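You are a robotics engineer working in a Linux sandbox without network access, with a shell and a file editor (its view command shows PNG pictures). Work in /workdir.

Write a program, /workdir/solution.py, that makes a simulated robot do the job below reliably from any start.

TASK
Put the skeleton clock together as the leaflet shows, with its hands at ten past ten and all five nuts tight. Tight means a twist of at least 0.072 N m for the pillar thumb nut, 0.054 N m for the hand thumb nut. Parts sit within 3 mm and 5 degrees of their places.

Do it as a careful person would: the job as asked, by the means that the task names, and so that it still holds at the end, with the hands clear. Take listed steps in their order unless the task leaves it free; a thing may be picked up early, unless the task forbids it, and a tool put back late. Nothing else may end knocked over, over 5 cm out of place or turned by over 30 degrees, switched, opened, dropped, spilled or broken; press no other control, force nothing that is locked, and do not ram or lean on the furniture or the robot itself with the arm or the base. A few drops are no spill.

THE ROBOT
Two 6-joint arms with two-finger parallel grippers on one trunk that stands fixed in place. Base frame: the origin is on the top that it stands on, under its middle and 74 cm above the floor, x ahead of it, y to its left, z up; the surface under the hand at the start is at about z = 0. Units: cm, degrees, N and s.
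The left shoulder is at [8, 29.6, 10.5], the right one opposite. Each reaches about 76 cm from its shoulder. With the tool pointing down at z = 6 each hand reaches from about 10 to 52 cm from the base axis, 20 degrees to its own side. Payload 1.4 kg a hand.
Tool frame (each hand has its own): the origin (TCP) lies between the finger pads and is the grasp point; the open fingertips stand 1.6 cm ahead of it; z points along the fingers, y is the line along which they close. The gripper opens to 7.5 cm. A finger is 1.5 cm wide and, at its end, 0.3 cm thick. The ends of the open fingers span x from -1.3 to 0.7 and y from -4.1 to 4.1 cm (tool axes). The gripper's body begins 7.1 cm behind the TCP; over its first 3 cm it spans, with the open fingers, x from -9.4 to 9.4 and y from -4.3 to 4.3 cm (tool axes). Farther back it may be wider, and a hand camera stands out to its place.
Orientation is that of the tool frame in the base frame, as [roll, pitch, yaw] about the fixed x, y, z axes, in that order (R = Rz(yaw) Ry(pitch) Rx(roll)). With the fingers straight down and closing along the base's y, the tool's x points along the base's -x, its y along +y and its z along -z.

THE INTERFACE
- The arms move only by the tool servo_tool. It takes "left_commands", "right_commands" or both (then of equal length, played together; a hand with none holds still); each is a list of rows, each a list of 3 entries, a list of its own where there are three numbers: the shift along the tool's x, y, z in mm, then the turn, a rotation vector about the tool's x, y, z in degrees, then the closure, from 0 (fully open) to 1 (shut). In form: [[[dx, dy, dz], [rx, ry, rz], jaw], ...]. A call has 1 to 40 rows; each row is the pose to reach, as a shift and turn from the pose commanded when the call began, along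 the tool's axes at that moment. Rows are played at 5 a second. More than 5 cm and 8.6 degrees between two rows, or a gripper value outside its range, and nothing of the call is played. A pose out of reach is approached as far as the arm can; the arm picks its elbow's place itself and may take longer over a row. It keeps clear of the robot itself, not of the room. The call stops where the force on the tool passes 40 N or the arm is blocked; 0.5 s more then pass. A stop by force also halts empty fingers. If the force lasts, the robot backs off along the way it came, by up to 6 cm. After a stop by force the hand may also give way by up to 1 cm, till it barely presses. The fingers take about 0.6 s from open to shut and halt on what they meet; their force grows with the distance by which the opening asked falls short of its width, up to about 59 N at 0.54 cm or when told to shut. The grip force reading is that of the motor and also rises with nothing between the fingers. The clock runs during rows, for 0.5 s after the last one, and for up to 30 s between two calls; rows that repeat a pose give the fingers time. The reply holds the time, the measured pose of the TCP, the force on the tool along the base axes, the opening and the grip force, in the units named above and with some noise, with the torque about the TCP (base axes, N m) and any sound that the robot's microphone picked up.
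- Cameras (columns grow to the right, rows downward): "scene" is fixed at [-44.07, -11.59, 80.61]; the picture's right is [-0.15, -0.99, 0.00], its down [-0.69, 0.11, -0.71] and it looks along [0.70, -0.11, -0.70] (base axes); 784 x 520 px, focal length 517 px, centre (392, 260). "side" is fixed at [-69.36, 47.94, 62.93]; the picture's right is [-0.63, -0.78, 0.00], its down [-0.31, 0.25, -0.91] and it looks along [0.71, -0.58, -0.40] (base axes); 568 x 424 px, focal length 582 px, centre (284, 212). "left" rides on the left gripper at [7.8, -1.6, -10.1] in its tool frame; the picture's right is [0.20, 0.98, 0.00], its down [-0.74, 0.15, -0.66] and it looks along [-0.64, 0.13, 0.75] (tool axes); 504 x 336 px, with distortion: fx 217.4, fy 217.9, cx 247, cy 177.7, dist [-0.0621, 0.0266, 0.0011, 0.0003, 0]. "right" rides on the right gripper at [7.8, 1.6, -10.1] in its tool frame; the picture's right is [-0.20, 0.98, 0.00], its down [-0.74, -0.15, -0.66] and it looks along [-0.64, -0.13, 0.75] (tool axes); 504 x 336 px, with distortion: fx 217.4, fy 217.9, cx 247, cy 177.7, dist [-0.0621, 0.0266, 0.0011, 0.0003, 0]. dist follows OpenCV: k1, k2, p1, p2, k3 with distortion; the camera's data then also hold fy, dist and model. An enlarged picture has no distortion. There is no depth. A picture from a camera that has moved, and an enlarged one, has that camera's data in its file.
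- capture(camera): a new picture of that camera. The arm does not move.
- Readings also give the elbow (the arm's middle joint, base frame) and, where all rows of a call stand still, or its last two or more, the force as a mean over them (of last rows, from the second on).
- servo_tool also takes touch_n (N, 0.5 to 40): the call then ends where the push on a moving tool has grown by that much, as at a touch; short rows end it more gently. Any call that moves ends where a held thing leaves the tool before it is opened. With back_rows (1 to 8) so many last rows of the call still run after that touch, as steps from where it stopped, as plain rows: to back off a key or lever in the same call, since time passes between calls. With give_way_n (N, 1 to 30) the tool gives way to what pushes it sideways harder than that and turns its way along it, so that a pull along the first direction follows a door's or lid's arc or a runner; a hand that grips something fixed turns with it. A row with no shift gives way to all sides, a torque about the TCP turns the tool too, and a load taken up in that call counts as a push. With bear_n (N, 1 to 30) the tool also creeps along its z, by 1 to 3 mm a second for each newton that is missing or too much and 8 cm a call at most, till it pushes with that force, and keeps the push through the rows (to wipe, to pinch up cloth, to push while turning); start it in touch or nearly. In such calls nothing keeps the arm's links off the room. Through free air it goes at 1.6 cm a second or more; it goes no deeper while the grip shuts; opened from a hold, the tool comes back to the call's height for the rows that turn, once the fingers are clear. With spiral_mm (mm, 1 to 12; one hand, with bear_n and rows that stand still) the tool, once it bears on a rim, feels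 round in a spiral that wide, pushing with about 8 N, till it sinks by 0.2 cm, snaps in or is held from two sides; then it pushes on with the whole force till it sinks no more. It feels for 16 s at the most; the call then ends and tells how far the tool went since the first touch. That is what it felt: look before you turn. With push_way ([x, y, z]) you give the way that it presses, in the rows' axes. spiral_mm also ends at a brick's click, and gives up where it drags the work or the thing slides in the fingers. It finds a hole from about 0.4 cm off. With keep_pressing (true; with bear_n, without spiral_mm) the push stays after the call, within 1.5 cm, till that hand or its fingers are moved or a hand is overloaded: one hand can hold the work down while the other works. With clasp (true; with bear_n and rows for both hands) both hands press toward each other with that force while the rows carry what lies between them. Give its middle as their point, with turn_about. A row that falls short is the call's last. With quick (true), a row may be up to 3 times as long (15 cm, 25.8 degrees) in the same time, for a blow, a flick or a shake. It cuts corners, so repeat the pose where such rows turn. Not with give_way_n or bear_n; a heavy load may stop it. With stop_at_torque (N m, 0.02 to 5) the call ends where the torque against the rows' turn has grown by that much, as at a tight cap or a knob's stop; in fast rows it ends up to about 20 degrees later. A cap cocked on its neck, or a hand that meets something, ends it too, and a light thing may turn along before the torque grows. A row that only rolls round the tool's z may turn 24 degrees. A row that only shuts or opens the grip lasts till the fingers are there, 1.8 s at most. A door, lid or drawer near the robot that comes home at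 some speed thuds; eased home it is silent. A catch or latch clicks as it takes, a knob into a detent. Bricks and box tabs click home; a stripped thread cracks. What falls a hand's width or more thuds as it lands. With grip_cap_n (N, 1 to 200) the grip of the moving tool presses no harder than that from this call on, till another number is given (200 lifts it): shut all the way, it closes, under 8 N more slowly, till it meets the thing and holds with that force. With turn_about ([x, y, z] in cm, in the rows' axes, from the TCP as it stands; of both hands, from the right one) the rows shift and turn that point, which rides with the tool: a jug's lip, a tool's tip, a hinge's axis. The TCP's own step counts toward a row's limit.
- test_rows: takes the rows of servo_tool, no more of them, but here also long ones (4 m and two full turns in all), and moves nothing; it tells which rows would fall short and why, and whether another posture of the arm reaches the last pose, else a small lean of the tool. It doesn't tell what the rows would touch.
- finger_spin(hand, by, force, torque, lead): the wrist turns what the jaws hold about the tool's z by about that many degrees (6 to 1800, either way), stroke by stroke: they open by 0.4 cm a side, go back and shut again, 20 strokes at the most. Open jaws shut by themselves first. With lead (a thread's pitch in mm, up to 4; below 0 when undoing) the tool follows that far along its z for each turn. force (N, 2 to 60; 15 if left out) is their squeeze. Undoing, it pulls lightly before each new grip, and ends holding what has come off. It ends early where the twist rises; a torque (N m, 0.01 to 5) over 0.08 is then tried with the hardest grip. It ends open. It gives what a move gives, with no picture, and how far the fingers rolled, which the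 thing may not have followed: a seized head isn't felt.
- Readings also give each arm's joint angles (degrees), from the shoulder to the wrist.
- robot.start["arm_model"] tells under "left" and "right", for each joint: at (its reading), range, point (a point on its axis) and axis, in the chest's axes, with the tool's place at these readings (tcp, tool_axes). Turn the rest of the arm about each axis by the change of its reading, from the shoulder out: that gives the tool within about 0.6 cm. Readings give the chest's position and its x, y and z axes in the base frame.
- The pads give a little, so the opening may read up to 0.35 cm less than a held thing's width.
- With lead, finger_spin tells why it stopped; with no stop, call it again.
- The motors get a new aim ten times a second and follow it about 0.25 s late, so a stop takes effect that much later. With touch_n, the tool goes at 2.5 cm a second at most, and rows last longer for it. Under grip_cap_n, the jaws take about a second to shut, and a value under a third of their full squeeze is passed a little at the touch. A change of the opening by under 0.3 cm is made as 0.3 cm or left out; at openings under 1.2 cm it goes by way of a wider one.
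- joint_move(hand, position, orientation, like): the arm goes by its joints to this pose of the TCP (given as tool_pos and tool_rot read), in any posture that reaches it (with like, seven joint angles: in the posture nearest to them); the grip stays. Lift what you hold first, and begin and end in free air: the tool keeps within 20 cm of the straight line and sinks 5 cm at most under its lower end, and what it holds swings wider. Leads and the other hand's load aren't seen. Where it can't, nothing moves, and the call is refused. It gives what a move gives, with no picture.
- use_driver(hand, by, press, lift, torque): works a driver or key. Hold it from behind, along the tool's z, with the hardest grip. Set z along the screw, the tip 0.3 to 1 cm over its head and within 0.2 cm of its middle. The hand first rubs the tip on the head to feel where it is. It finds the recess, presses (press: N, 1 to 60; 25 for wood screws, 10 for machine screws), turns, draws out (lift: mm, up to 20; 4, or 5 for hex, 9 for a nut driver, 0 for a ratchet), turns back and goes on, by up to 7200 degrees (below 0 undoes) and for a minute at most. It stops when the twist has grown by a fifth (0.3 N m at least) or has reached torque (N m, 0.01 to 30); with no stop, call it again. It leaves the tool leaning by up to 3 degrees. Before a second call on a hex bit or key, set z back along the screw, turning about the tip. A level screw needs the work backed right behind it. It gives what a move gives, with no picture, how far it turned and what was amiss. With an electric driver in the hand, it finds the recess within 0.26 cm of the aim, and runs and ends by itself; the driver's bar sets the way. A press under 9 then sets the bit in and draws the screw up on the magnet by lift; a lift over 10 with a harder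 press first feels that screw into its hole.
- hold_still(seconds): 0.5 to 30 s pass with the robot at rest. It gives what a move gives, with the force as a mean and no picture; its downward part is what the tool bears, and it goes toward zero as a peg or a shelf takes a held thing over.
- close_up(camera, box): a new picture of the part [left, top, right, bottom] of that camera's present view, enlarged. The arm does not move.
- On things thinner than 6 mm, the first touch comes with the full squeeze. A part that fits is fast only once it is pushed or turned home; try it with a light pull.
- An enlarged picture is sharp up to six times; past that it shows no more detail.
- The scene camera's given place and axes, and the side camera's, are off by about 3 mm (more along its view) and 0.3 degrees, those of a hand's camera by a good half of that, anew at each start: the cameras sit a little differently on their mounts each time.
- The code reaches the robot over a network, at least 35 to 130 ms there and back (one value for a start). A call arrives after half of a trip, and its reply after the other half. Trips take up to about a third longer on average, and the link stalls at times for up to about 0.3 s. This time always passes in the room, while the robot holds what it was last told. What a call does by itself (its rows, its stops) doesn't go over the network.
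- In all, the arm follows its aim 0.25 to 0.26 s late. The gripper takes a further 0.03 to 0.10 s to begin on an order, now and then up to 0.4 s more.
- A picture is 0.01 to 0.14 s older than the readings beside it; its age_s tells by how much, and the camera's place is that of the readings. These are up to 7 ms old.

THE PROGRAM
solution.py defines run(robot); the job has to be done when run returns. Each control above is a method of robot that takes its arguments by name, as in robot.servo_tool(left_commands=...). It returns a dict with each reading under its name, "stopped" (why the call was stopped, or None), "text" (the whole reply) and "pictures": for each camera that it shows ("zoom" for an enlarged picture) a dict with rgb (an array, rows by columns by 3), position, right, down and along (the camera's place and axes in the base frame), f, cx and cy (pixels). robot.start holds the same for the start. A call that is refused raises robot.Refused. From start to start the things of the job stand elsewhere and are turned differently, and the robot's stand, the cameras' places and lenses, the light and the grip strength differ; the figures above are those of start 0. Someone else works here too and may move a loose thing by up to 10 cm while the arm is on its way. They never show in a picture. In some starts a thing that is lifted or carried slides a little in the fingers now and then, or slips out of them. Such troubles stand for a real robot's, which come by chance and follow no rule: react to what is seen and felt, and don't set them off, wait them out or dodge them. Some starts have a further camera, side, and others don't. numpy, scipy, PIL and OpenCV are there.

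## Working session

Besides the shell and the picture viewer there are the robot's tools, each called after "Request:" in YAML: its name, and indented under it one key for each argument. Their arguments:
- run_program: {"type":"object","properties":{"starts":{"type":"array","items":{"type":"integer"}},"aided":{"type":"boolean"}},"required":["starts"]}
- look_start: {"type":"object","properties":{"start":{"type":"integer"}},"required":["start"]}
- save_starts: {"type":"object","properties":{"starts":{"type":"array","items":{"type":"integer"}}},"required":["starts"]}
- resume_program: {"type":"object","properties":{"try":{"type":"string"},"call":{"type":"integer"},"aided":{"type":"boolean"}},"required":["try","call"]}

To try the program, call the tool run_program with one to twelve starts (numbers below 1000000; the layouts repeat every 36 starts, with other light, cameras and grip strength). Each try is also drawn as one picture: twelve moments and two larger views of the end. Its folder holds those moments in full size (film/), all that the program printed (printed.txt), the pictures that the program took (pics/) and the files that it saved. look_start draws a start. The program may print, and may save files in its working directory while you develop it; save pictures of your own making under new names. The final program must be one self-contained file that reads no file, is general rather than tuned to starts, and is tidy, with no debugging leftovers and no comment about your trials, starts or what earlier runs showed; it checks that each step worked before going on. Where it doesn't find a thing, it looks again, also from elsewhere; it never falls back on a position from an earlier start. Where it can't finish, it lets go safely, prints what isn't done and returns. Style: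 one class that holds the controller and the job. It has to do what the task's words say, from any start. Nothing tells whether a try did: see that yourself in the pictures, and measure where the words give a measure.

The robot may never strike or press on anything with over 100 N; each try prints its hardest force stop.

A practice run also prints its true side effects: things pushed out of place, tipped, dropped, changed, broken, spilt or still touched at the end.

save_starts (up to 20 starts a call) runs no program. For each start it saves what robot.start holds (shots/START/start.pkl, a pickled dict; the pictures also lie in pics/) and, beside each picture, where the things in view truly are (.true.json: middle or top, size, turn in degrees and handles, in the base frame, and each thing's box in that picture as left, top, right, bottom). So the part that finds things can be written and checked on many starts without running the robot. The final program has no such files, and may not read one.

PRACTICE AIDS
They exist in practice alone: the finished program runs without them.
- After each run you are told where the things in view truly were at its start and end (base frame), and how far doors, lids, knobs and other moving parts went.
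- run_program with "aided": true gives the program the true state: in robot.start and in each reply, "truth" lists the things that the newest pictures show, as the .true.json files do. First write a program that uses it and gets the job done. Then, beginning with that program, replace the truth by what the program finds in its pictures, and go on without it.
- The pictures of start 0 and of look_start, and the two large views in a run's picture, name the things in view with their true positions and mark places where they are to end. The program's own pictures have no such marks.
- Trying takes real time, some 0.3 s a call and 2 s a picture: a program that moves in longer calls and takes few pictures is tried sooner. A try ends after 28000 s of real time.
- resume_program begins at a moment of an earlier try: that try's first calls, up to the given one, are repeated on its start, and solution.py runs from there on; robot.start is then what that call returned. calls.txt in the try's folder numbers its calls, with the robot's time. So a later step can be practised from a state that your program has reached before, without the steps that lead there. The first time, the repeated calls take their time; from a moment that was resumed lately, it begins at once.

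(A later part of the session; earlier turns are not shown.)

```bash
cd /workdir; cat src/10_geom.py src/20_vision.py src/30_shapes.py
```

```text
import cv2
import numpy as np
from scipy.linalg import block_diag
from scipy.spatial import ConvexHull
from scipy.spatial.distance import cdist
from scipy.spatial.transform import Rotation

UP = np.array([0.0, 0.0, 1.0])


# ---------------------------------------------------------------- rigid motions (cm, radians)

def unit(v):
    v = np.asarray(v, float)
    return v / max(np.linalg.norm(v), 1e-12)


def spin(vector):
    return cv2.Rodrigues(np.asarray(vector, float))[0]


def turn_of(matrix):
    return Rotation.from_matrix(matrix[:3, :3]).as_rotvec()


def about(axis, angle):
    """The turn about a coordinate axis; an array of angles gives an array of turns."""
    i, j = (axis + 1) % 3, (axis + 2) % 3
    turn = np.zeros(np.shape(angle) + (3, 3))
    turn[..., axis, axis] = 1
    turn[..., i, i] = turn[..., j, j] = np.cos(angle)
    turn[..., j, i], turn[..., i, j] = np.sin(angle), -np.sin(angle)
    return turn


def rx(angle):
    return about(0, angle)


def ry(angle):
    return about(1, angle)


def rz(angle):
    return about(2, angle)


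def pose(place=(0, 0, 0), axes=np.eye(3)):
    t = np.zeros(np.broadcast_shapes(np.shape(place)[:-1], axes.shape[:-2]) + (4, 4))
    t[..., :3, :3], t[..., :3, 3], t[..., 3, 3] = axes, place, 1
    return t


def inverse(t):
    return np.linalg.inv(t)


def carry(t, points):
    moved = np.asarray(points, float) @ np.swapaxes(t[..., :3, :3], -1, -2)
    return moved + (t[..., None, :3, 3] if t.ndim > 2 and np.ndim(points) > 1 else t[..., :3, 3])


def shifted(t, by):
    return pose(t[..., :3, 3] + by, t[..., :3, :3])


def nudged(t, step):
    """The pose shifted by step[:3] and turned about its own origin by step[3:], in outer axes."""
    return pose(t[:3, 3] + step[:3], spin(step[3:]) @ t[:3, :3])


def gap(a, b):
    """The step that nudges pose a into pose b."""
    return np.concatenate([b[:3, 3] - a[:3, 3], turn_of(b[:3, :3] @ a[:3, :3].T)])


def swing(a, b):
    """The least turn that takes direction a to direction b."""
    axis = np.cross(a, b)
    return spin(unit(axis) * np.arctan2(np.linalg.norm(axis), np.dot(a, b)))


def wrap(a):
    return (a + np.pi) % (2 * np.pi) - np.pi


def heading(t):
    flat = swing(t[:3, 2], UP) @ t[:3, 0]
    return np.arctan2(flat[1], flat[0])


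def lean(t):
    return np.degrees(np.arccos(np.clip(t[2, 2], -1, 1)))


def lattice(x0, x1, y0, y1, step):
    return np.array([(x, y, 0.0) for x in np.arange(x0, x1, step) for y in np.arange(y0, y1, step)])


def skew(v):
    return np.array([[0, -v[2], v[1]], [v[2], 0, -v[0]], [-v[1], v[0], 0]])


def loose(across, height=None, tilt=0.0, turn=None):
    """A pose covariance from deviations in cm and degrees."""
    height, turn = across if height is None else height, tilt if turn is None else turn
    return np.diag(np.maximum([across, across, height, *np.radians([tilt, tilt, turn])], 1e-4) ** 2)


def passed_on(spread, pivot, at):
    """The covariance of pose `at`, given that of a frame `pivot` (in its own axes) to which it is tied."""
    link = np.kron(np.eye(2), pivot[:3, :3])
    link[:3, 3:] = -skew(at[:3, 3] - pivot[:3, 3]) @ pivot[:3, :3]
    return link @ spread @ link.T


# ---------------------------------------------------------------- pictures and edge models

class View:
    """An undistorted picture with its camera; `frame` has the columns right, down, along."""

    def __init__(self, picture, frame=None):
        self.rgb = picture["rgb"]
        self.f = picture["f"]
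        self.centre = np.array([picture["cx"], picture["cy"]]) - 0.5
        axes = np.array([picture["right"], picture["down"], picture["along"]], float).T
        self.told = pose(picture["position"], Rotation.from_matrix(axes).as_matrix())
        self.frame = self.told if frame is None else frame
        self.size = np.array(self.rgb.shape[1::-1])
        self.hidden = []
        self._tones, self._edges = {}, {}

    def slim(self):
        """Drop what was worked out from the picture, to keep it for later."""
        self._tones, self._edges = {}, {}
        return self

    def project(self, points):
        local = carry(inverse(self.frame), points)
        depth = np.maximum(local[..., 2:], 0.1)
        return local[..., :2] / depth * self.f + self.centre

    def rays(self, pixels):
        flat = (np.asarray(pixels, float) - self.centre) / self.f
        return np.concatenate([flat, np.ones_like(flat[..., :1])], -1) @ self.frame[:3, :3].T

    def on_level(self, pixels, z=0.0):
        ray = self.rays(pixels)
        return self.frame[:3, 3] + ray * (z - self.frame[2, 3]) / np.minimum(ray[..., 2:], -1e-3)

    def scale(self, point):
        """Pixels to the cm at that point."""
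        return self.f / max((point - self.frame[:3, 3]) @ self.frame[:3, 2], 1.0)

    def inside(self, pixels, border=3):
        return np.all((pixels > border) & (pixels < self.size - 1 - border), -1)

    def tones(self, blur=0.8):
        """Log brightness with stressed colour differences, which the light's strength hardly changes."""
        if blur not in self._tones:
            logs = np.log(cv2.GaussianBlur(self.rgb.astype(np.float32), (0, 0), blur) + 12)
            mix = np.array([[0.33, 0.34, 0.33], [1.0, -1.0, 0.0], [0.35, 0.35, -0.7]], np.float32)
            self._tones[blur] = cv2.transform(logs, mix)
        return self._tones[blur]

    def edges(self, shrink):
        """How clearly each pixel of the shrunk picture lies near an edge, for eight directions."""
        if shrink not in self._edges:
            tones = cv2.resize(self.tones(), None, fx=1 / shrink, fy=1 / shrink, interpolation=cv2.INTER_AREA)
            gx, gy = cv2.Sobel(tones, -1, 1, 0) / 8, cv2.Sobel(tones, -1, 0, 1) / 8
            xx, yy, xy = (gx * gx).sum(2), (gy * gy).sum(2), (gx * gy).sum(2)
            matches = [((xx - yy) * np.cos(a) + 2 * xy * np.sin(a)) / (xx + yy + 0.03 ** 2) for a in np.arange(8) * np.pi / 4]
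            self._edges[shrink] = [cv2.GaussianBlur(np.where(m > 0, m ** 3, 0.3 * m).astype(np.float32), (0, 0), 0.9) for m in matches]
        return self._edges[shrink]

    def busy(self):
        """The pixels that lie on a clear edge."""
        tones = self.tones(1.0)
        power = np.sqrt((cv2.Sobel(tones, -1, 1, 0) ** 2 + cv2.Sobel(tones, -1, 0, 1) ** 2).sum(2)) / 8
        return power > 0.03 + 2 * cv2.blur(np.minimum(power, 0.02), (41, 41))

    def sample(self, pixels, blur=0.8):
        grid = pixels.reshape(len(pixels), -1, 2).astype(np.float32)
        values = cv2.remap(self.tones(blur), grid, None, cv2.INTER_LINEAR, borderMode=cv2.BORDER_REPLICATE)
        return values.reshape(pixels.shape[:-1] + (3,))


def block(corners, stuff, lines=()):
    """A convex body and those of its edges (start, end, sharpness) that show in pictures."""
    corners = np.array(corners, float)
    faces = np.unique(ConvexHull(corners).equations.round(5), axis=0)
    return corners, faces, stuff, [(np.array(a, float), np.array(b, float), w) for a, b, w in lines]


def slab(outline, bottom, top, stuff, edges="t"):
    lines = [((*a, z), (*b, z), 1.0 if letter in edges else 0.3)
             for letter, z in (("t", top), ("b", bottom)) if letter in edges.lower()
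             for a, b in zip(outline, list(outline[1:]) + [outline[0]])]
    return block([(x, y, z) for x, y in outline for z in (bottom, top)], stuff, lines)


def bar(x0, x1, y0, y1, bottom, top, stuff, edges="t"):
    return slab([(x0, y0), (x1, y0), (x1, y1), (x0, y1)], bottom, top, stuff, edges)


class Solid:
    """A rigid thing made of upright tubes and convex blocks.

    A tube is (x, y, bottom, top, radius, bore, stuff, edges); `edges` names those that show in
    pictures: t(op rim), b(ottom rim), s(ides), h(ole); capitals stand for toothed or rounded rims.
    """

    def __init__(self, tubes=(), blocks=()):
        self.tubes, self.blocks = list(tubes), list(blocks)
        self.round = np.array([t[:6] for t in self.tubes], float).reshape(-1, 6)
        ring = np.array([(np.cos(a), np.sin(a), 0) for a in np.arange(16) * np.pi / 8])
        self.pieces = [(np.vstack([ring * r + (x, y, lo), ring * r + (x, y, hi)]), stuff)
                       for x, y, lo, hi, r, _, stuff, _ in self.tubes] + [(b[0], b[2]) for b in self.blocks]
        self.corners = np.vstack([corners for corners, _ in self.pieces])
        self.middle = (self.corners.min(0) + self.corners.max(0)) / 2
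        self.radius = np.linalg.norm(self.corners - self.middle, axis=1).max()
        self.turned = not self.blocks

    def stances(self, upright):
        """The ways in which the solid may stand upright, or else lean or lie on the table."""
        spins = [0] if self.turned else np.arange(24) * np.pi / 12
        if upright:
            return list(rz(np.array(spins)))
        hull = ConvexHull(self.corners)
        a, b, c = np.moveaxis(self.corners[hull.simplices], 1, 0)
        areas, normals = np.linalg.norm(np.cross(b - a, c - a), axis=1), hull.equations[:, :3]
        if self.turned:
            normals = np.stack([np.hypot(*normals.T[:2]), 0 * areas, normals[:, 2]], 1)
        downs = [-UP]
        for normal in normals[np.argsort(-areas)]:
            if max(np.dot(downs, normal)) < 0.98 and areas[normals @ normal > 0.99].sum() > 0.07 * areas.sum():
                downs.append(normal)
        downs += [ry(-tilt) @ -UP for tilt in (0.27, 0.55) if self.turned]
        lying = [rx(np.pi) if down[2] > 0.999 else swing(down, -UP) for down in downs[1:]]
        return [rz(yaw) @ axes for axes in lying for yaw in np.arange(20) * np.pi / 10]

    def leeway(self, at, across, height):
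        """How loosely a rough look tells the pose: things that stand or lie have a sure tilt, those that lean do not."""
        return loose(across, height, 6.0 if 6 < lean(at) < 45 else 1.0, 0.0 if self.turned and lean(at) < 6 else 6.0)

    def squared(self, at):
        """The same pose; a round solid that is tipped gets its y axis level."""
        if not self.turned or lean(at) < 6:
            return at
        return pose(at[:3, 3], rz(np.arctan2(at[1, 2], at[0, 2])) @ ry(np.radians(lean(at))))

    def outline(self, eye, spacing):
        """Edge points, their directions and their sharpness, for an eye in the solid's own frame."""
        points, ways, sharp = [], [], []

        def line(a, b, weight=1.0):
            length = np.linalg.norm(b - a)
            n = int(round(length / spacing))
            if n:
                points.append(a + np.outer((np.arange(n) + 0.5) / n, b - a))
                ways.append(np.tile((b - a) / length, (n, 1)))
                sharp.append(np.full(n, weight))

        def circle(x, y, z, r, weight=1.0):
            n = max(int(2 * np.pi * r / spacing), 6)
            c, s = np.cos(np.arange(n) * 2 * np.pi / n), np.sin(np.arange(n) * 2 * np.pi / n)
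            points.append(np.stack([x + r * c, y + r * s, np.full(n, z)], 1))
            ways.append(np.stack([-s, c, np.zeros(n)], 1))
            sharp.append(np.full(n, weight))

        for x, y, lo, hi, r, bore, _, edges in self.tubes:
            for letter, z in (("t", hi), ("b", lo)):
                if letter in edges.lower():
                    circle(x, y, z, r, 1.0 if letter in edges else 0.3)
                if "h" in edges and (letter == "t" or eye[2] < lo or hi - lo < bore):
                    circle(x, y, z, bore)
            away = np.hypot(eye[0] - x, eye[1] - y)
            if "s" in edges and away > r:
                for side in (-1, 1):
                    a = np.arctan2(eye[1] - y, eye[0] - x) + side * np.arccos(r / away)
                    foot = np.array([x + r * np.cos(a), y + r * np.sin(a), lo])
                    line(foot, foot + UP * (hi - lo))
        for _, _, _, lines in self.blocks:
            for a, b, weight in lines:
                line(a, b, weight)
        return np.vstack(points), np.vstack(ways), np.concatenate(sharp)

    def hides(self, points, eye, slack=0.012):
        """Which points lie behind or inside the solid, seen from the eye (all in its own frame)."""
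        ray = eye - points
        rise = np.where(np.abs(ray[:, 2]) < 1e-9, 1e-9, ray[:, 2])[:, None]

        def between(lo, hi):
            a, b = (lo + slack - points[:, 2:]) / rise, (hi - slack - points[:, 2:]) / rise
            return np.maximum(np.minimum(a, b), 0), np.minimum(np.maximum(a, b), 1)

        x, y, lo, hi, r, bore = self.round.T
        first, last = between(lo, hi)
        dx, dy = points[:, :1] - x, points[:, 1:2] - y
        aa = (ray[:, :1] ** 2 + ray[:, 1:2] ** 2) + 1e-12
        ab, bb = dx * ray[:, :1] + dy * ray[:, 1:2], dx * dx + dy * dy

        def off(t):
            return (aa * t + 2 * ab) * t + bb

        hit = ((first < last) & (off(np.clip(-ab / aa, first, last)) < (r - slack) ** 2)
               & (np.maximum(off(first), off(last)) >= np.maximum(bore + slack, 0) ** 2)).any(1)
        for _, faces, _, _ in self.blocks:
            speed = ray @ faces[:, :3].T
            t = -(points @ faces[:, :3].T + faces[:, 3] + slack) / np.where(np.abs(speed) < 1e-9, 1e-9, speed)
            hit |= np.where(speed < -1e-9, t, 0).max(1) < np.where(speed >= -1e-9, t, 1).min(1)
        return hit

    def distance(self, points):
        """How far each point (in the solid's own frame) lies outside it."""
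        x, y, lo, hi, r, bore = self.round.T
        out = np.hypot(points[:, :1] - x, points[:, 1:2] - y)
        out = np.maximum(out - r, np.where(bore > 2, bore - out, -1))
        over = np.maximum(lo - points[:, 2:], points[:, 2:] - hi)
        near = (np.hypot(np.maximum(out, 0), np.maximum(over, 0)) + np.minimum(np.maximum(out, over), 0))
        near = near.min(1, initial=99.0)
        for _, faces, _, _ in self.blocks:
            near = np.minimum(near, (points @ faces[:, :3].T + faces[:, 3]).max(1))
        return near


def passing(eye, points, centres):
    """How near the line of sight to each point passes each centre."""
    rays, off = points - eye, centres - eye
    lengths = np.linalg.norm(rays, axis=1)[:, None]
    along = rays @ off.T / lengths
    return np.sqrt(np.maximum((off ** 2).sum(1) - along ** 2, 0) + (along - np.clip(along, 0, lengths)) ** 2)


def unhidden(eye, points, bodies, slack=0.012):
    """Which points the eye sees past these bodies (shape, pose); a negative slack makes the bodies bigger."""
    seen = np.ones(len(points), bool)
    for body, at in bodies:
        near = seen & (passing(eye, points, carry(at, body.middle)[None])[:, 0] < body.radius - slack)
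        if near.any():
            back = inverse(at)
            seen[near] = ~body.hides(carry(back, points[near]), carry(back, eye), slack)
    return seen


class Balls:
    """A rough body made of spheres, in the base frame."""

    def __init__(self, centres, radii):
        self.centres, self.radii = centres, radii
        self.middle = centres.mean(0)
        self.radius = (np.linalg.norm(centres - self.middle, axis=1) + radii).max()

    def hides(self, points, eye, slack=0.0):
< truncated lines 355-414 >
...e = view.scale(carry(at, solid.middle))
                sigma = np.maximum(width * scale, np.where(sharp < 1, max(0.05 * scale, 0.7), 0.7))
                blur = 0.8 if width * scale < 5 else 1.6
                place, clear = edge_peaks(view, pixels, normals, int(2.5 * sigma.max()) + 1, blur)
                lines.append((view, points, pixels, normals, sharp, sigma, place, clear))
        if not lines:
            return start, spread, 0.0
        for _ in range(4):
            known, pull, hits, total = prior.copy(), prior @ gap(at, mean), 0.0, 0.0
            for view, points, pixels, normals, sharp, sigma, place, clear in lines:
                world = carry(at, points)
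                now = view.project(world)
                miss = place - ((now - pixels) * normals).sum(1)[:, None]
                likely = clear * np.exp(-0.5 * (miss / sigma[:, None]) ** 2)
                weight = likely.sum(1)
                error = (likely * miss).sum(1) / (weight + 1e-9)
                depth = (world - view.frame[:3, 3]) @ view.frame[:3, 2]
                slope = np.column_stack([normals * view.f, -((now - view.centre) * normals).sum(1)])
                slope = slope / depth[:, None] @ view.frame[:3, :3].T
                slope = np.hstack([slope, np.cross(world - at[:3, 3], slope)])
                trust = sharp * weight / (weight + 0.25) / sigma ** 2 / 4
                known += slope.T @ (slope * trust[:, None])
                pull += slope.T @ (trust * error)
                hits += (sharp * (clear * np.exp(-0.5 * (miss / (1.6 * sigma[:, None])) ** 2)).max(1)).sum()
                total += sharp.sum()
            at, found = nudged(at, np.linalg.solve(known, pull)), hits / total
    return at, np.linalg.inv(known), found


def support(view, solid, at):
    """The share of the solid's edges that the picture shows, in the direction in which it shows fewest."""
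    _, pixels, normals, sharp = visible_edges(view, solid, at)
    if len(pixels) < 8:
        return 0.0
    sigma = np.maximum(np.where(sharp < 1, 0.08, 0.04) * view.scale(carry(at, solid.middle)), 1.1)
    place, clear = edge_peaks(view, pixels, normals, int(2.5 * sigma.max()))
    hits = (clear * np.exp(-0.5 * (place / sigma[:, None]) ** 2)).max(1)
    shown, due = ((normals.T * weights) @ normals for weights in (sharp * hits, sharp))
    return np.linalg.eigvals(np.linalg.solve(due + np.eye(2), shown)).real.min()


def exposed(view, solid, at):
    """The share of the solid that lies in the picture and isn't hidden by something else."""
    points = carry(at, solid.corners)
    return np.mean(view.inside(view.project(points)) & unhidden(view.frame[:3, 3], points, view.hidden))


def slide(view, solid, guesses, reach, keep=3, grain=0.12):
    """Slide each guess across the picture by up to `reach` cm; the best (score, pose), best first."""
    middle = carry(guesses[0], solid.middle)
    shrink = max(1.0, round(2 * grain * view.scale(middle)) / 2)
    span = int(reach * view.scale(middle) / shrink) + 1
    maps = [np.pad(m, span + 2) for m in view.edges(shrink)]
    found = []
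    for guess in guesses:
        _, pixels, normals, sharp = visible_edges(view, solid, guess, most=200)
        if len(pixels) < 8:
            continue
        cells = np.round((pixels + 0.5) / shrink - 0.5).astype(int) + 2
        kinds = np.round(np.arctan2(normals[:, 1], normals[:, 0]) / (np.pi / 8)).astype(int) % 8
        crowd = ((cdist(pixels, pixels) < 1.5 * shrink) & (np.abs(normals @ normals.T) > 0.9)).sum(1)
        weights = np.sqrt(sharp) / crowd
        score = np.zeros((2 * span + 1, 2 * span + 1), np.float32)
        for (u, v), kind, weight in zip(cells, kinds, weights / weights.sum()):
            score += np.float32(weight) * maps[kind][v:v + 2 * span + 1, u:u + 2 * span + 1]
        rows, columns = np.nonzero(score >= cv2.dilate(score, np.ones((5, 5))))
        centre = carry(guess, solid.middle)
        for i in np.argsort(-score[rows, columns])[:keep]:
            pixel = view.project(centre) + (np.array([columns[i], rows[i]]) - span) * shrink
            moved = view.frame[:3, 3] + view.rays(pixel) * ((centre - view.frame[:3, 3]) @ view.frame[:3, 2])
            found.append((float(score[rows[i], columns[i]]), shifted(guess, moved - centre)))
    return sorted(found, key=lambda f: -f[0])[:keep]


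def cover(view, bodies, shrink, grow=0.0):
    """Which pixels of the shrunk picture these bodies (shape, pose) fill, each grown by that many cm."""
    mask = np.zeros(np.ceil(view.size[::-1] / shrink).astype(int), np.uint8)
    for body, at in bodies:
        if isinstance(body, Balls):
            shapes = [(centre[None], radius) for centre, radius in zip(body.centres, body.radii)]
        else:
            shapes = [(carry(at, corners), 0.0) for corners, _ in body.pieces]
        for points, radius in shapes:
            depth = (points - view.frame[:3, 3]) @ view.frame[:3, 2]
            if depth.min() > radius + 1:
                hull = cv2.convexHull(np.clip(view.project(points) / shrink, -9000, 9000).round().astype(np.int32))
                cv2.fillConvexPoly(mask, hull, 1)
                cv2.polylines(mask, [np.vstack([hull, hull[:1]])], False, 1, int(2 * (radius + grow) * view.f / depth.mean() / shrink) + 1)
    return mask > 0


def hunt(views, face, places, yaws, keep):
    """Likely poses, well apart, of a big thing that isn't green and has this flat four-cornered face."""
    def on_face(u, v):
        return [np.array([(1 - a) * (1 - b), a * (1 - b), a * b, (1 - a) * b]) @ face for a, b in zip(u, v)]

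    def frame(margin):
        du, dv = margin / np.linalg.norm(face[1] - face[0]), margin / np.linalg.norm(face[3] - face[0])
        run, ends = np.tile(np.linspace(0.1, 0.9, 6), 2), np.repeat([0.0, 1.0], 6)
        return on_face(run, ends + dv * (2 * ends - 1)) + on_face(ends + du * (2 * ends - 1), run)

    points = np.array(frame(-1.5) + on_face([0.3, 0.7, 0.7, 0.3], [0.3, 0.3, 0.7, 0.7]) + frame(3.0))
    signs = np.repeat([1.0, -1.0], [28, 24])
    scores = np.zeros((len(yaws), len(places)))
    for view in views:
        redness = view.tones(1.5)[..., 1]
        foreign = np.clip((redness - np.percentile(redness, 20) - 0.17) / 0.05, -1, 1) * ~cover(view, view.hidden, 1, 1.0)
        for score, yaw in zip(scores, yaws):
            pixels = view.project(places[:, None] + points @ rz(yaw).T).astype(np.float32)
            score += cv2.remap(foreign.astype(np.float32), pixels, None, cv2.INTER_NEAREST) @ signs
    best, found = scores.max(0), []
    for _ in range(keep):
        i = best.argmax()
        found.append(pose(places[i], rz(yaws[scores[:, i].argmax()])))
        best[np.linalg.norm(places - places[i], axis=1) < 7] = -np.inf
    return found


# ---------------------------------------------------------------- the kit and its surroundings

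def tube(bottom, top, radius, stuff, edges, bore=0.0, at=(0.0, 0.0)):
    return (*at, bottom, top, radius, bore, stuff, edges)


def mirrored(half):
    return list(half) + [(-x, y) for x, y in reversed(half)]


def wheel(level, radius, inner, stuff, height, pinion):
    """A spoked wheel with a pinion on a steel tube that ends in a hub."""
    return Solid([tube(0, level, 0.49, "steel", "bs"), tube(pinion, pinion + 0.55, 0.66, "steel", "TB"),
                  tube(level, level + 0.18, radius, stuff, "TBh", inner),
                  tube(level - 0.05, height, 0.6, "steel", "tsh", 0.24)])


def clock_hand(collar, bore, neck, spade, tip):
    """A collar with a blade along y; neck, spade and tip are (half width, y) of the blade."""
    return Solid([tube(0, 0.8, collar, "black", "tbsh", bore)],
                 [slab(mirrored([(0.19, collar - 0.05), neck]), 0, 0.08, "black"),
                  slab(mirrored([neck, spade, tip]), 0, 0.08, "black")])


def thumb_nut(radius, height, stuff):
    return Solid([tube(0.07, height - 0.08, radius - 0.015, stuff, "TBs"), tube(0, height, radius - 0.08, stuff, "th", 0.28)])


PILLARS = [(-6.2, -4.2), (6.2, -4.2), (5.0, 4.2), (-5.0, 4.2)]
PINS = {"barrel": (-3.23, -0.79), "copper": (2.72, 1.31), "anchor": (-1.70, 3.33), "escape": (0.90, 3.33)}
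DIAL_PINS = [(-4.4, -1.4), (4.4, -1.4), (0.0, 4.3)]
MINUTE_PIN = (1.96, -1.4)
WASHER, PILLAR_TOP, PIN_TOP, STUD_TOP, ARBOR_TOP = 2.6, 7.1, 5.2, 8.3, 12.7

BOARD = Solid(
    [tube(2.45, PILLAR_TOP, 0.42, "brass", "tbs", at=p) for p in PILLARS]
    + [tube(PILLAR_TOP, STUD_TOP - 0.05, 0.21, "steel", "Tbs", at=p) for p in PILLARS]
    + [tube(2.45, WASHER, 0.51, "steel", "t", at=p) for p in [(0, 0), *PINS.values()]]
    + [tube(WASHER, PIN_TOP - 0.05, 0.2, "steel", "Tbs", at=p) for p in PINS.values()]
    + [tube(WASHER, ARBOR_TOP, 0.2, "steel", "Tbs")],
    [slab(mirrored([(6.97, -7.42), (8.92, -5.47), (8.92, 5.47), (6.97, 7.42)]), 0.4, 2.1, "wood", "TB"),
     slab(mirrored([(7.2, -5.2), (7.2, -2.0), (5.8, 5.4)]), 2.1, 2.45, "brass"),
     bar(-1.71, 1.71, -6.8, -5.77, 2.1, 2.15, "brass")])

BARREL = Solid([tube(0, 0.33, 2.77, "brass", "TB"), tube(0.33, 1.72, 2.29, "brass", "Tbs"),
                tube(1.72, 2.8, 0.6, "brass", "tbsh", 0.24)])
LARGE_WHEEL = wheel(2.12, 2.46, 1.97, "brass", 3.5, 0.0)
COPPER_WHEEL = wheel(2.62, 2.16, 1.67, "copper", 3.8, 2.0)
ESCAPE_WHEEL = wheel(3.12, 1.47, 1.07, "steel", 4.3, 2.5)
ANCHOR = Solid(
    [tube(0, 3.05, 0.49, "steel", "bs"), tube(3.05, 4.3, 0.6, "steel", "tsh", 0.24)],
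    [slab([(x, side * y) for x, y in outline], 3.11, 3.35, "blue", "tb") for side in (1, -1) for outline in
     ([(0.25, 0.6), (1.09, 1.64), (1.3, 1.31), (0.45, 0.27)], [(1.09, 1.64), (1.5, 1.64), (1.65, 1.25), (1.3, 1.31)])])
PLATE = Solid(
    [tube(0.3, 1.22, 0.69, "brass", "tbsh", 0.27), tube(0.3, 1.22, 0.44, "brass", "tbs", at=MINUTE_PIN),
     tube(1.22, 2.26, 0.2, "steel", "Ts", at=MINUTE_PIN)]
    + [tube(0.3, 1.17, 0.2, "steel", "Tbs", at=p) for p in DIAL_PINS]
    + [tube(0.29, 0.3, 0.3, "hole", "t", at=p) for p in PILLARS],
    [bar(-6.9, 6.9, -4.9, -3.5, 0.05, 0.29, "brass", "tB"), bar(-5.7, 5.7, 3.5, 4.9, 0.05, 0.29, "brass", "tB"),
     bar(-0.8, 0.8, -3.5, 3.5, 0.05, 0.29, "brass", "tB")]
    + [bar(side * x0, side * x1, y0, y1, 0.05, 0.29, "brass", "tB") for side in (1, -1)
       for x0, x1, y0, y1 in ((5.0, 5.7, -3.5, 3.5), (0.8, 5.0, -2.0, -0.8))])
CANNON = Solid([tube(0, 0.4, 0.73, "steel", "TB"), tube(0.4, 2.7, 0.43, "steel", "tbsh", 0.25)])
MINUTE_WHEEL = Solid([tube(0, 0.2, 1.79, "brass", "TBh", 1.265), tube(0, 1.3, 0.67, "steel", "Tsh", 0.24)])
HOUR_WHEEL = Solid([tube(0, 0.2, 1.86, "brass", "TBh", 1.36), tube(0, 1.4, 0.84, "brass", "tbs"),
                    tube(1.4, 2.2, 0.64, "brass", "Tsh", 0.45)])
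DIAL = Solid([tube(1.7, 2.48, 5.78, "brass", "Tbs", 3.4), tube(2.48, 2.5, 5.68, "paper", "th", 3.46)]
             + [tube(0, 1.7, 0.52, "brass", "bs", at=p) for p in DIAL_PINS],
             [block(bar(4, 5, 0, 1, 2, 2.4, "brass")[0], "brass",
                    [(rz(a) @ (5.25, y, 2.5), rz(a) @ (5.6, y, 2.5), 1.0) for a in np.arange(12) * np.pi / 6 for y in (-0.04, 0.04)])])
HOUR_HAND = clock_hand(0.94, 0.67, (0.14, 2.59), (0.43, 2.91), (0.06, 3.89))
MINUTE_HAND = clock_hand(0.69, 0.24, (0.12, 3.72), (0.25, 4.0), (0.03, 5.41))
PILLAR_NUT = thumb_nut(0.8, 0.9, "brass")
HAND_NUT = thumb_nut(0.65, 1.0, "steel")

BOARD_FACE = np.array([(-8.5, -7, 2.1), (8.5, -7, 2.1), (8.5, 7, 2.1), (-8.5, 7, 2.1)])
PEG_FACE = np.array([(-11.5, -10.8, 1), (11.5, -10.8, 1), (11.5, 10.8, 1), (-11.5, 10.8, 1)])
LEAFLET_FACE = np.array([(-21.2, -9.65, 0.25), (21.2, -9.65, 0.25), (21.2, 5.5, 26.2), (-21.2, 5.5, 26.2)])
LEAFLET = Solid([], [block([*LEAFLET_FACE, *(LEAFLET_FACE + (0, 0.3, -0.2))], "paper",
                           [(LEAFLET_FACE[i - 1], LEAFLET_FACE[i], 1.0) for i in range(4)]),
                     block([(x, y, z) for x in (-20, 20) for y, z in ((-9, 0), (10, 0), (5.6, 25))], "paper")])
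PEG_BOARD = Solid([tube(1.0, 1.8, 0.15, "steel", "Ts", at=(7.6 * i, 7.2 * j)) for i in (-1, 0, 1) for j in (-1, 0, 1)],
                  [bar(-11.5, 11.5, -10.8, 10.8, 0, 1.0, "wood", "tB")])
REST_OF_BENCH = Solid([], [bar(-150, -72, -42, 12, 0, 8, "other"), bar(-150, -80, -10, 12, 0, 27, "other")])
ARM_BASE = Solid([tube(0, 14, 5.3, "robot", "")], [bar(-4, 4, -10.2, 10.2, 0, 0.6, "robot", "")])
CAMERA_POST = Balls(np.array([(0, 0, 1.0), (-11, 0, 66), *np.linspace((0, 0, 3), (-16, 0, 54), 20),
                              *np.linspace((-16, 0, 57), (-16, 0, 70), 5)]), np.array([6.5, 6] + [2.8] * 25))


class Thing:
    """A shape and the belief about where it is."""

    def __init__(self, name, solid):
        self.name, self.solid = name, solid
        self.at, self.spread, self.sure = None, None, True


class Part(Thing):
    """A part of the kit.

    `seat` is its place on the backboard, and `gates` are the heights above that at which it meets a
    pin or pipe. `hold` is the width where it is gripped and the lowest height for the fingertips.
    `bearing` is the turn about its pin that it needs, if any; `twist` is what makes a nut tight.
    """

    def __init__(self, name, solid, place, level, tops, hold, bearing=None, twist=None):
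        super().__init__(name, solid)
        self.seat = pose((*place, level), rz(np.radians(bearing or 0.0)))
        self.gates, (self.width, self.low) = [top - level for top in tops], hold
        self.keyed, self.twist = bearing is not None, twist
        self.seated, self.tight, self.near, self.likeness = False, False, None, 1.0
        self.points = solid.outline(np.array([30.0, 0, 30]), 1.0)[0]


def kit():
    """The parts in the leaflet's order."""
    plate, bush = PILLAR_TOP + 0.3, PILLAR_TOP + 1.22
    return [
        Part("barrel", BARREL, PINS["barrel"], WASHER, [PIN_TOP], (1.2, 1.8)),
        Part("large wheel", LARGE_WHEEL, (0, 0), WASHER, [ARBOR_TOP], (1.2, 2.35)),
        Part("copper wheel", COPPER_WHEEL, PINS["copper"], WASHER, [PIN_TOP], (1.2, 2.85)),
        Part("anchor", ANCHOR, PINS["anchor"], WASHER, [PIN_TOP], (1.2, 3.35), bearing=0),
        Part("escape wheel", ESCAPE_WHEEL, PINS["escape"], WASHER, [PIN_TOP], (1.2, 3.35)),
        Part("front plate", PLATE, (0, 0), PILLAR_TOP, [ARBOR_TOP, STUD_TOP], (1.4, 0.3), bearing=0),
        *[Part(f"pillar nut {i + 1}", PILLAR_NUT, place, plate, [STUD_TOP], (1.6, 0.05), twist=0.072)
          for i, place in enumerate(PILLARS)],
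        Part("minute wheel", MINUTE_WHEEL, MINUTE_PIN, bush, [PILLAR_TOP + 2.4], (1.2, 0.25)),
        Part("cannon pinion", CANNON, (0, 0), bush, [ARBOR_TOP], (0.86, 1.5)),
        Part("hour wheel", HOUR_WHEEL, (0, 0), bush + 0.5, [ARBOR_TOP, bush + 2.7], (1.7, 0.4)),
        Part("dial", DIAL, (0, 0), plate, [PILLAR_TOP + 1.3], (2.4, 1.4), bearing=0),
        Part("hour hand", HOUR_HAND, (0, 0), bush + 1.9, [ARBOR_TOP, bush + 2.7], (1.9, 0.05), bearing=55),
        Part("minute hand", MINUTE_HAND, (0, 0), bush + 2.7, [ARBOR_TOP], (1.4, 0.05), bearing=-60),
        Part("hand nut", HAND_NUT, (0, 0), bush + 3.5, [ARBOR_TOP], (1.3, 0.05), twist=0.054),
    ]
```

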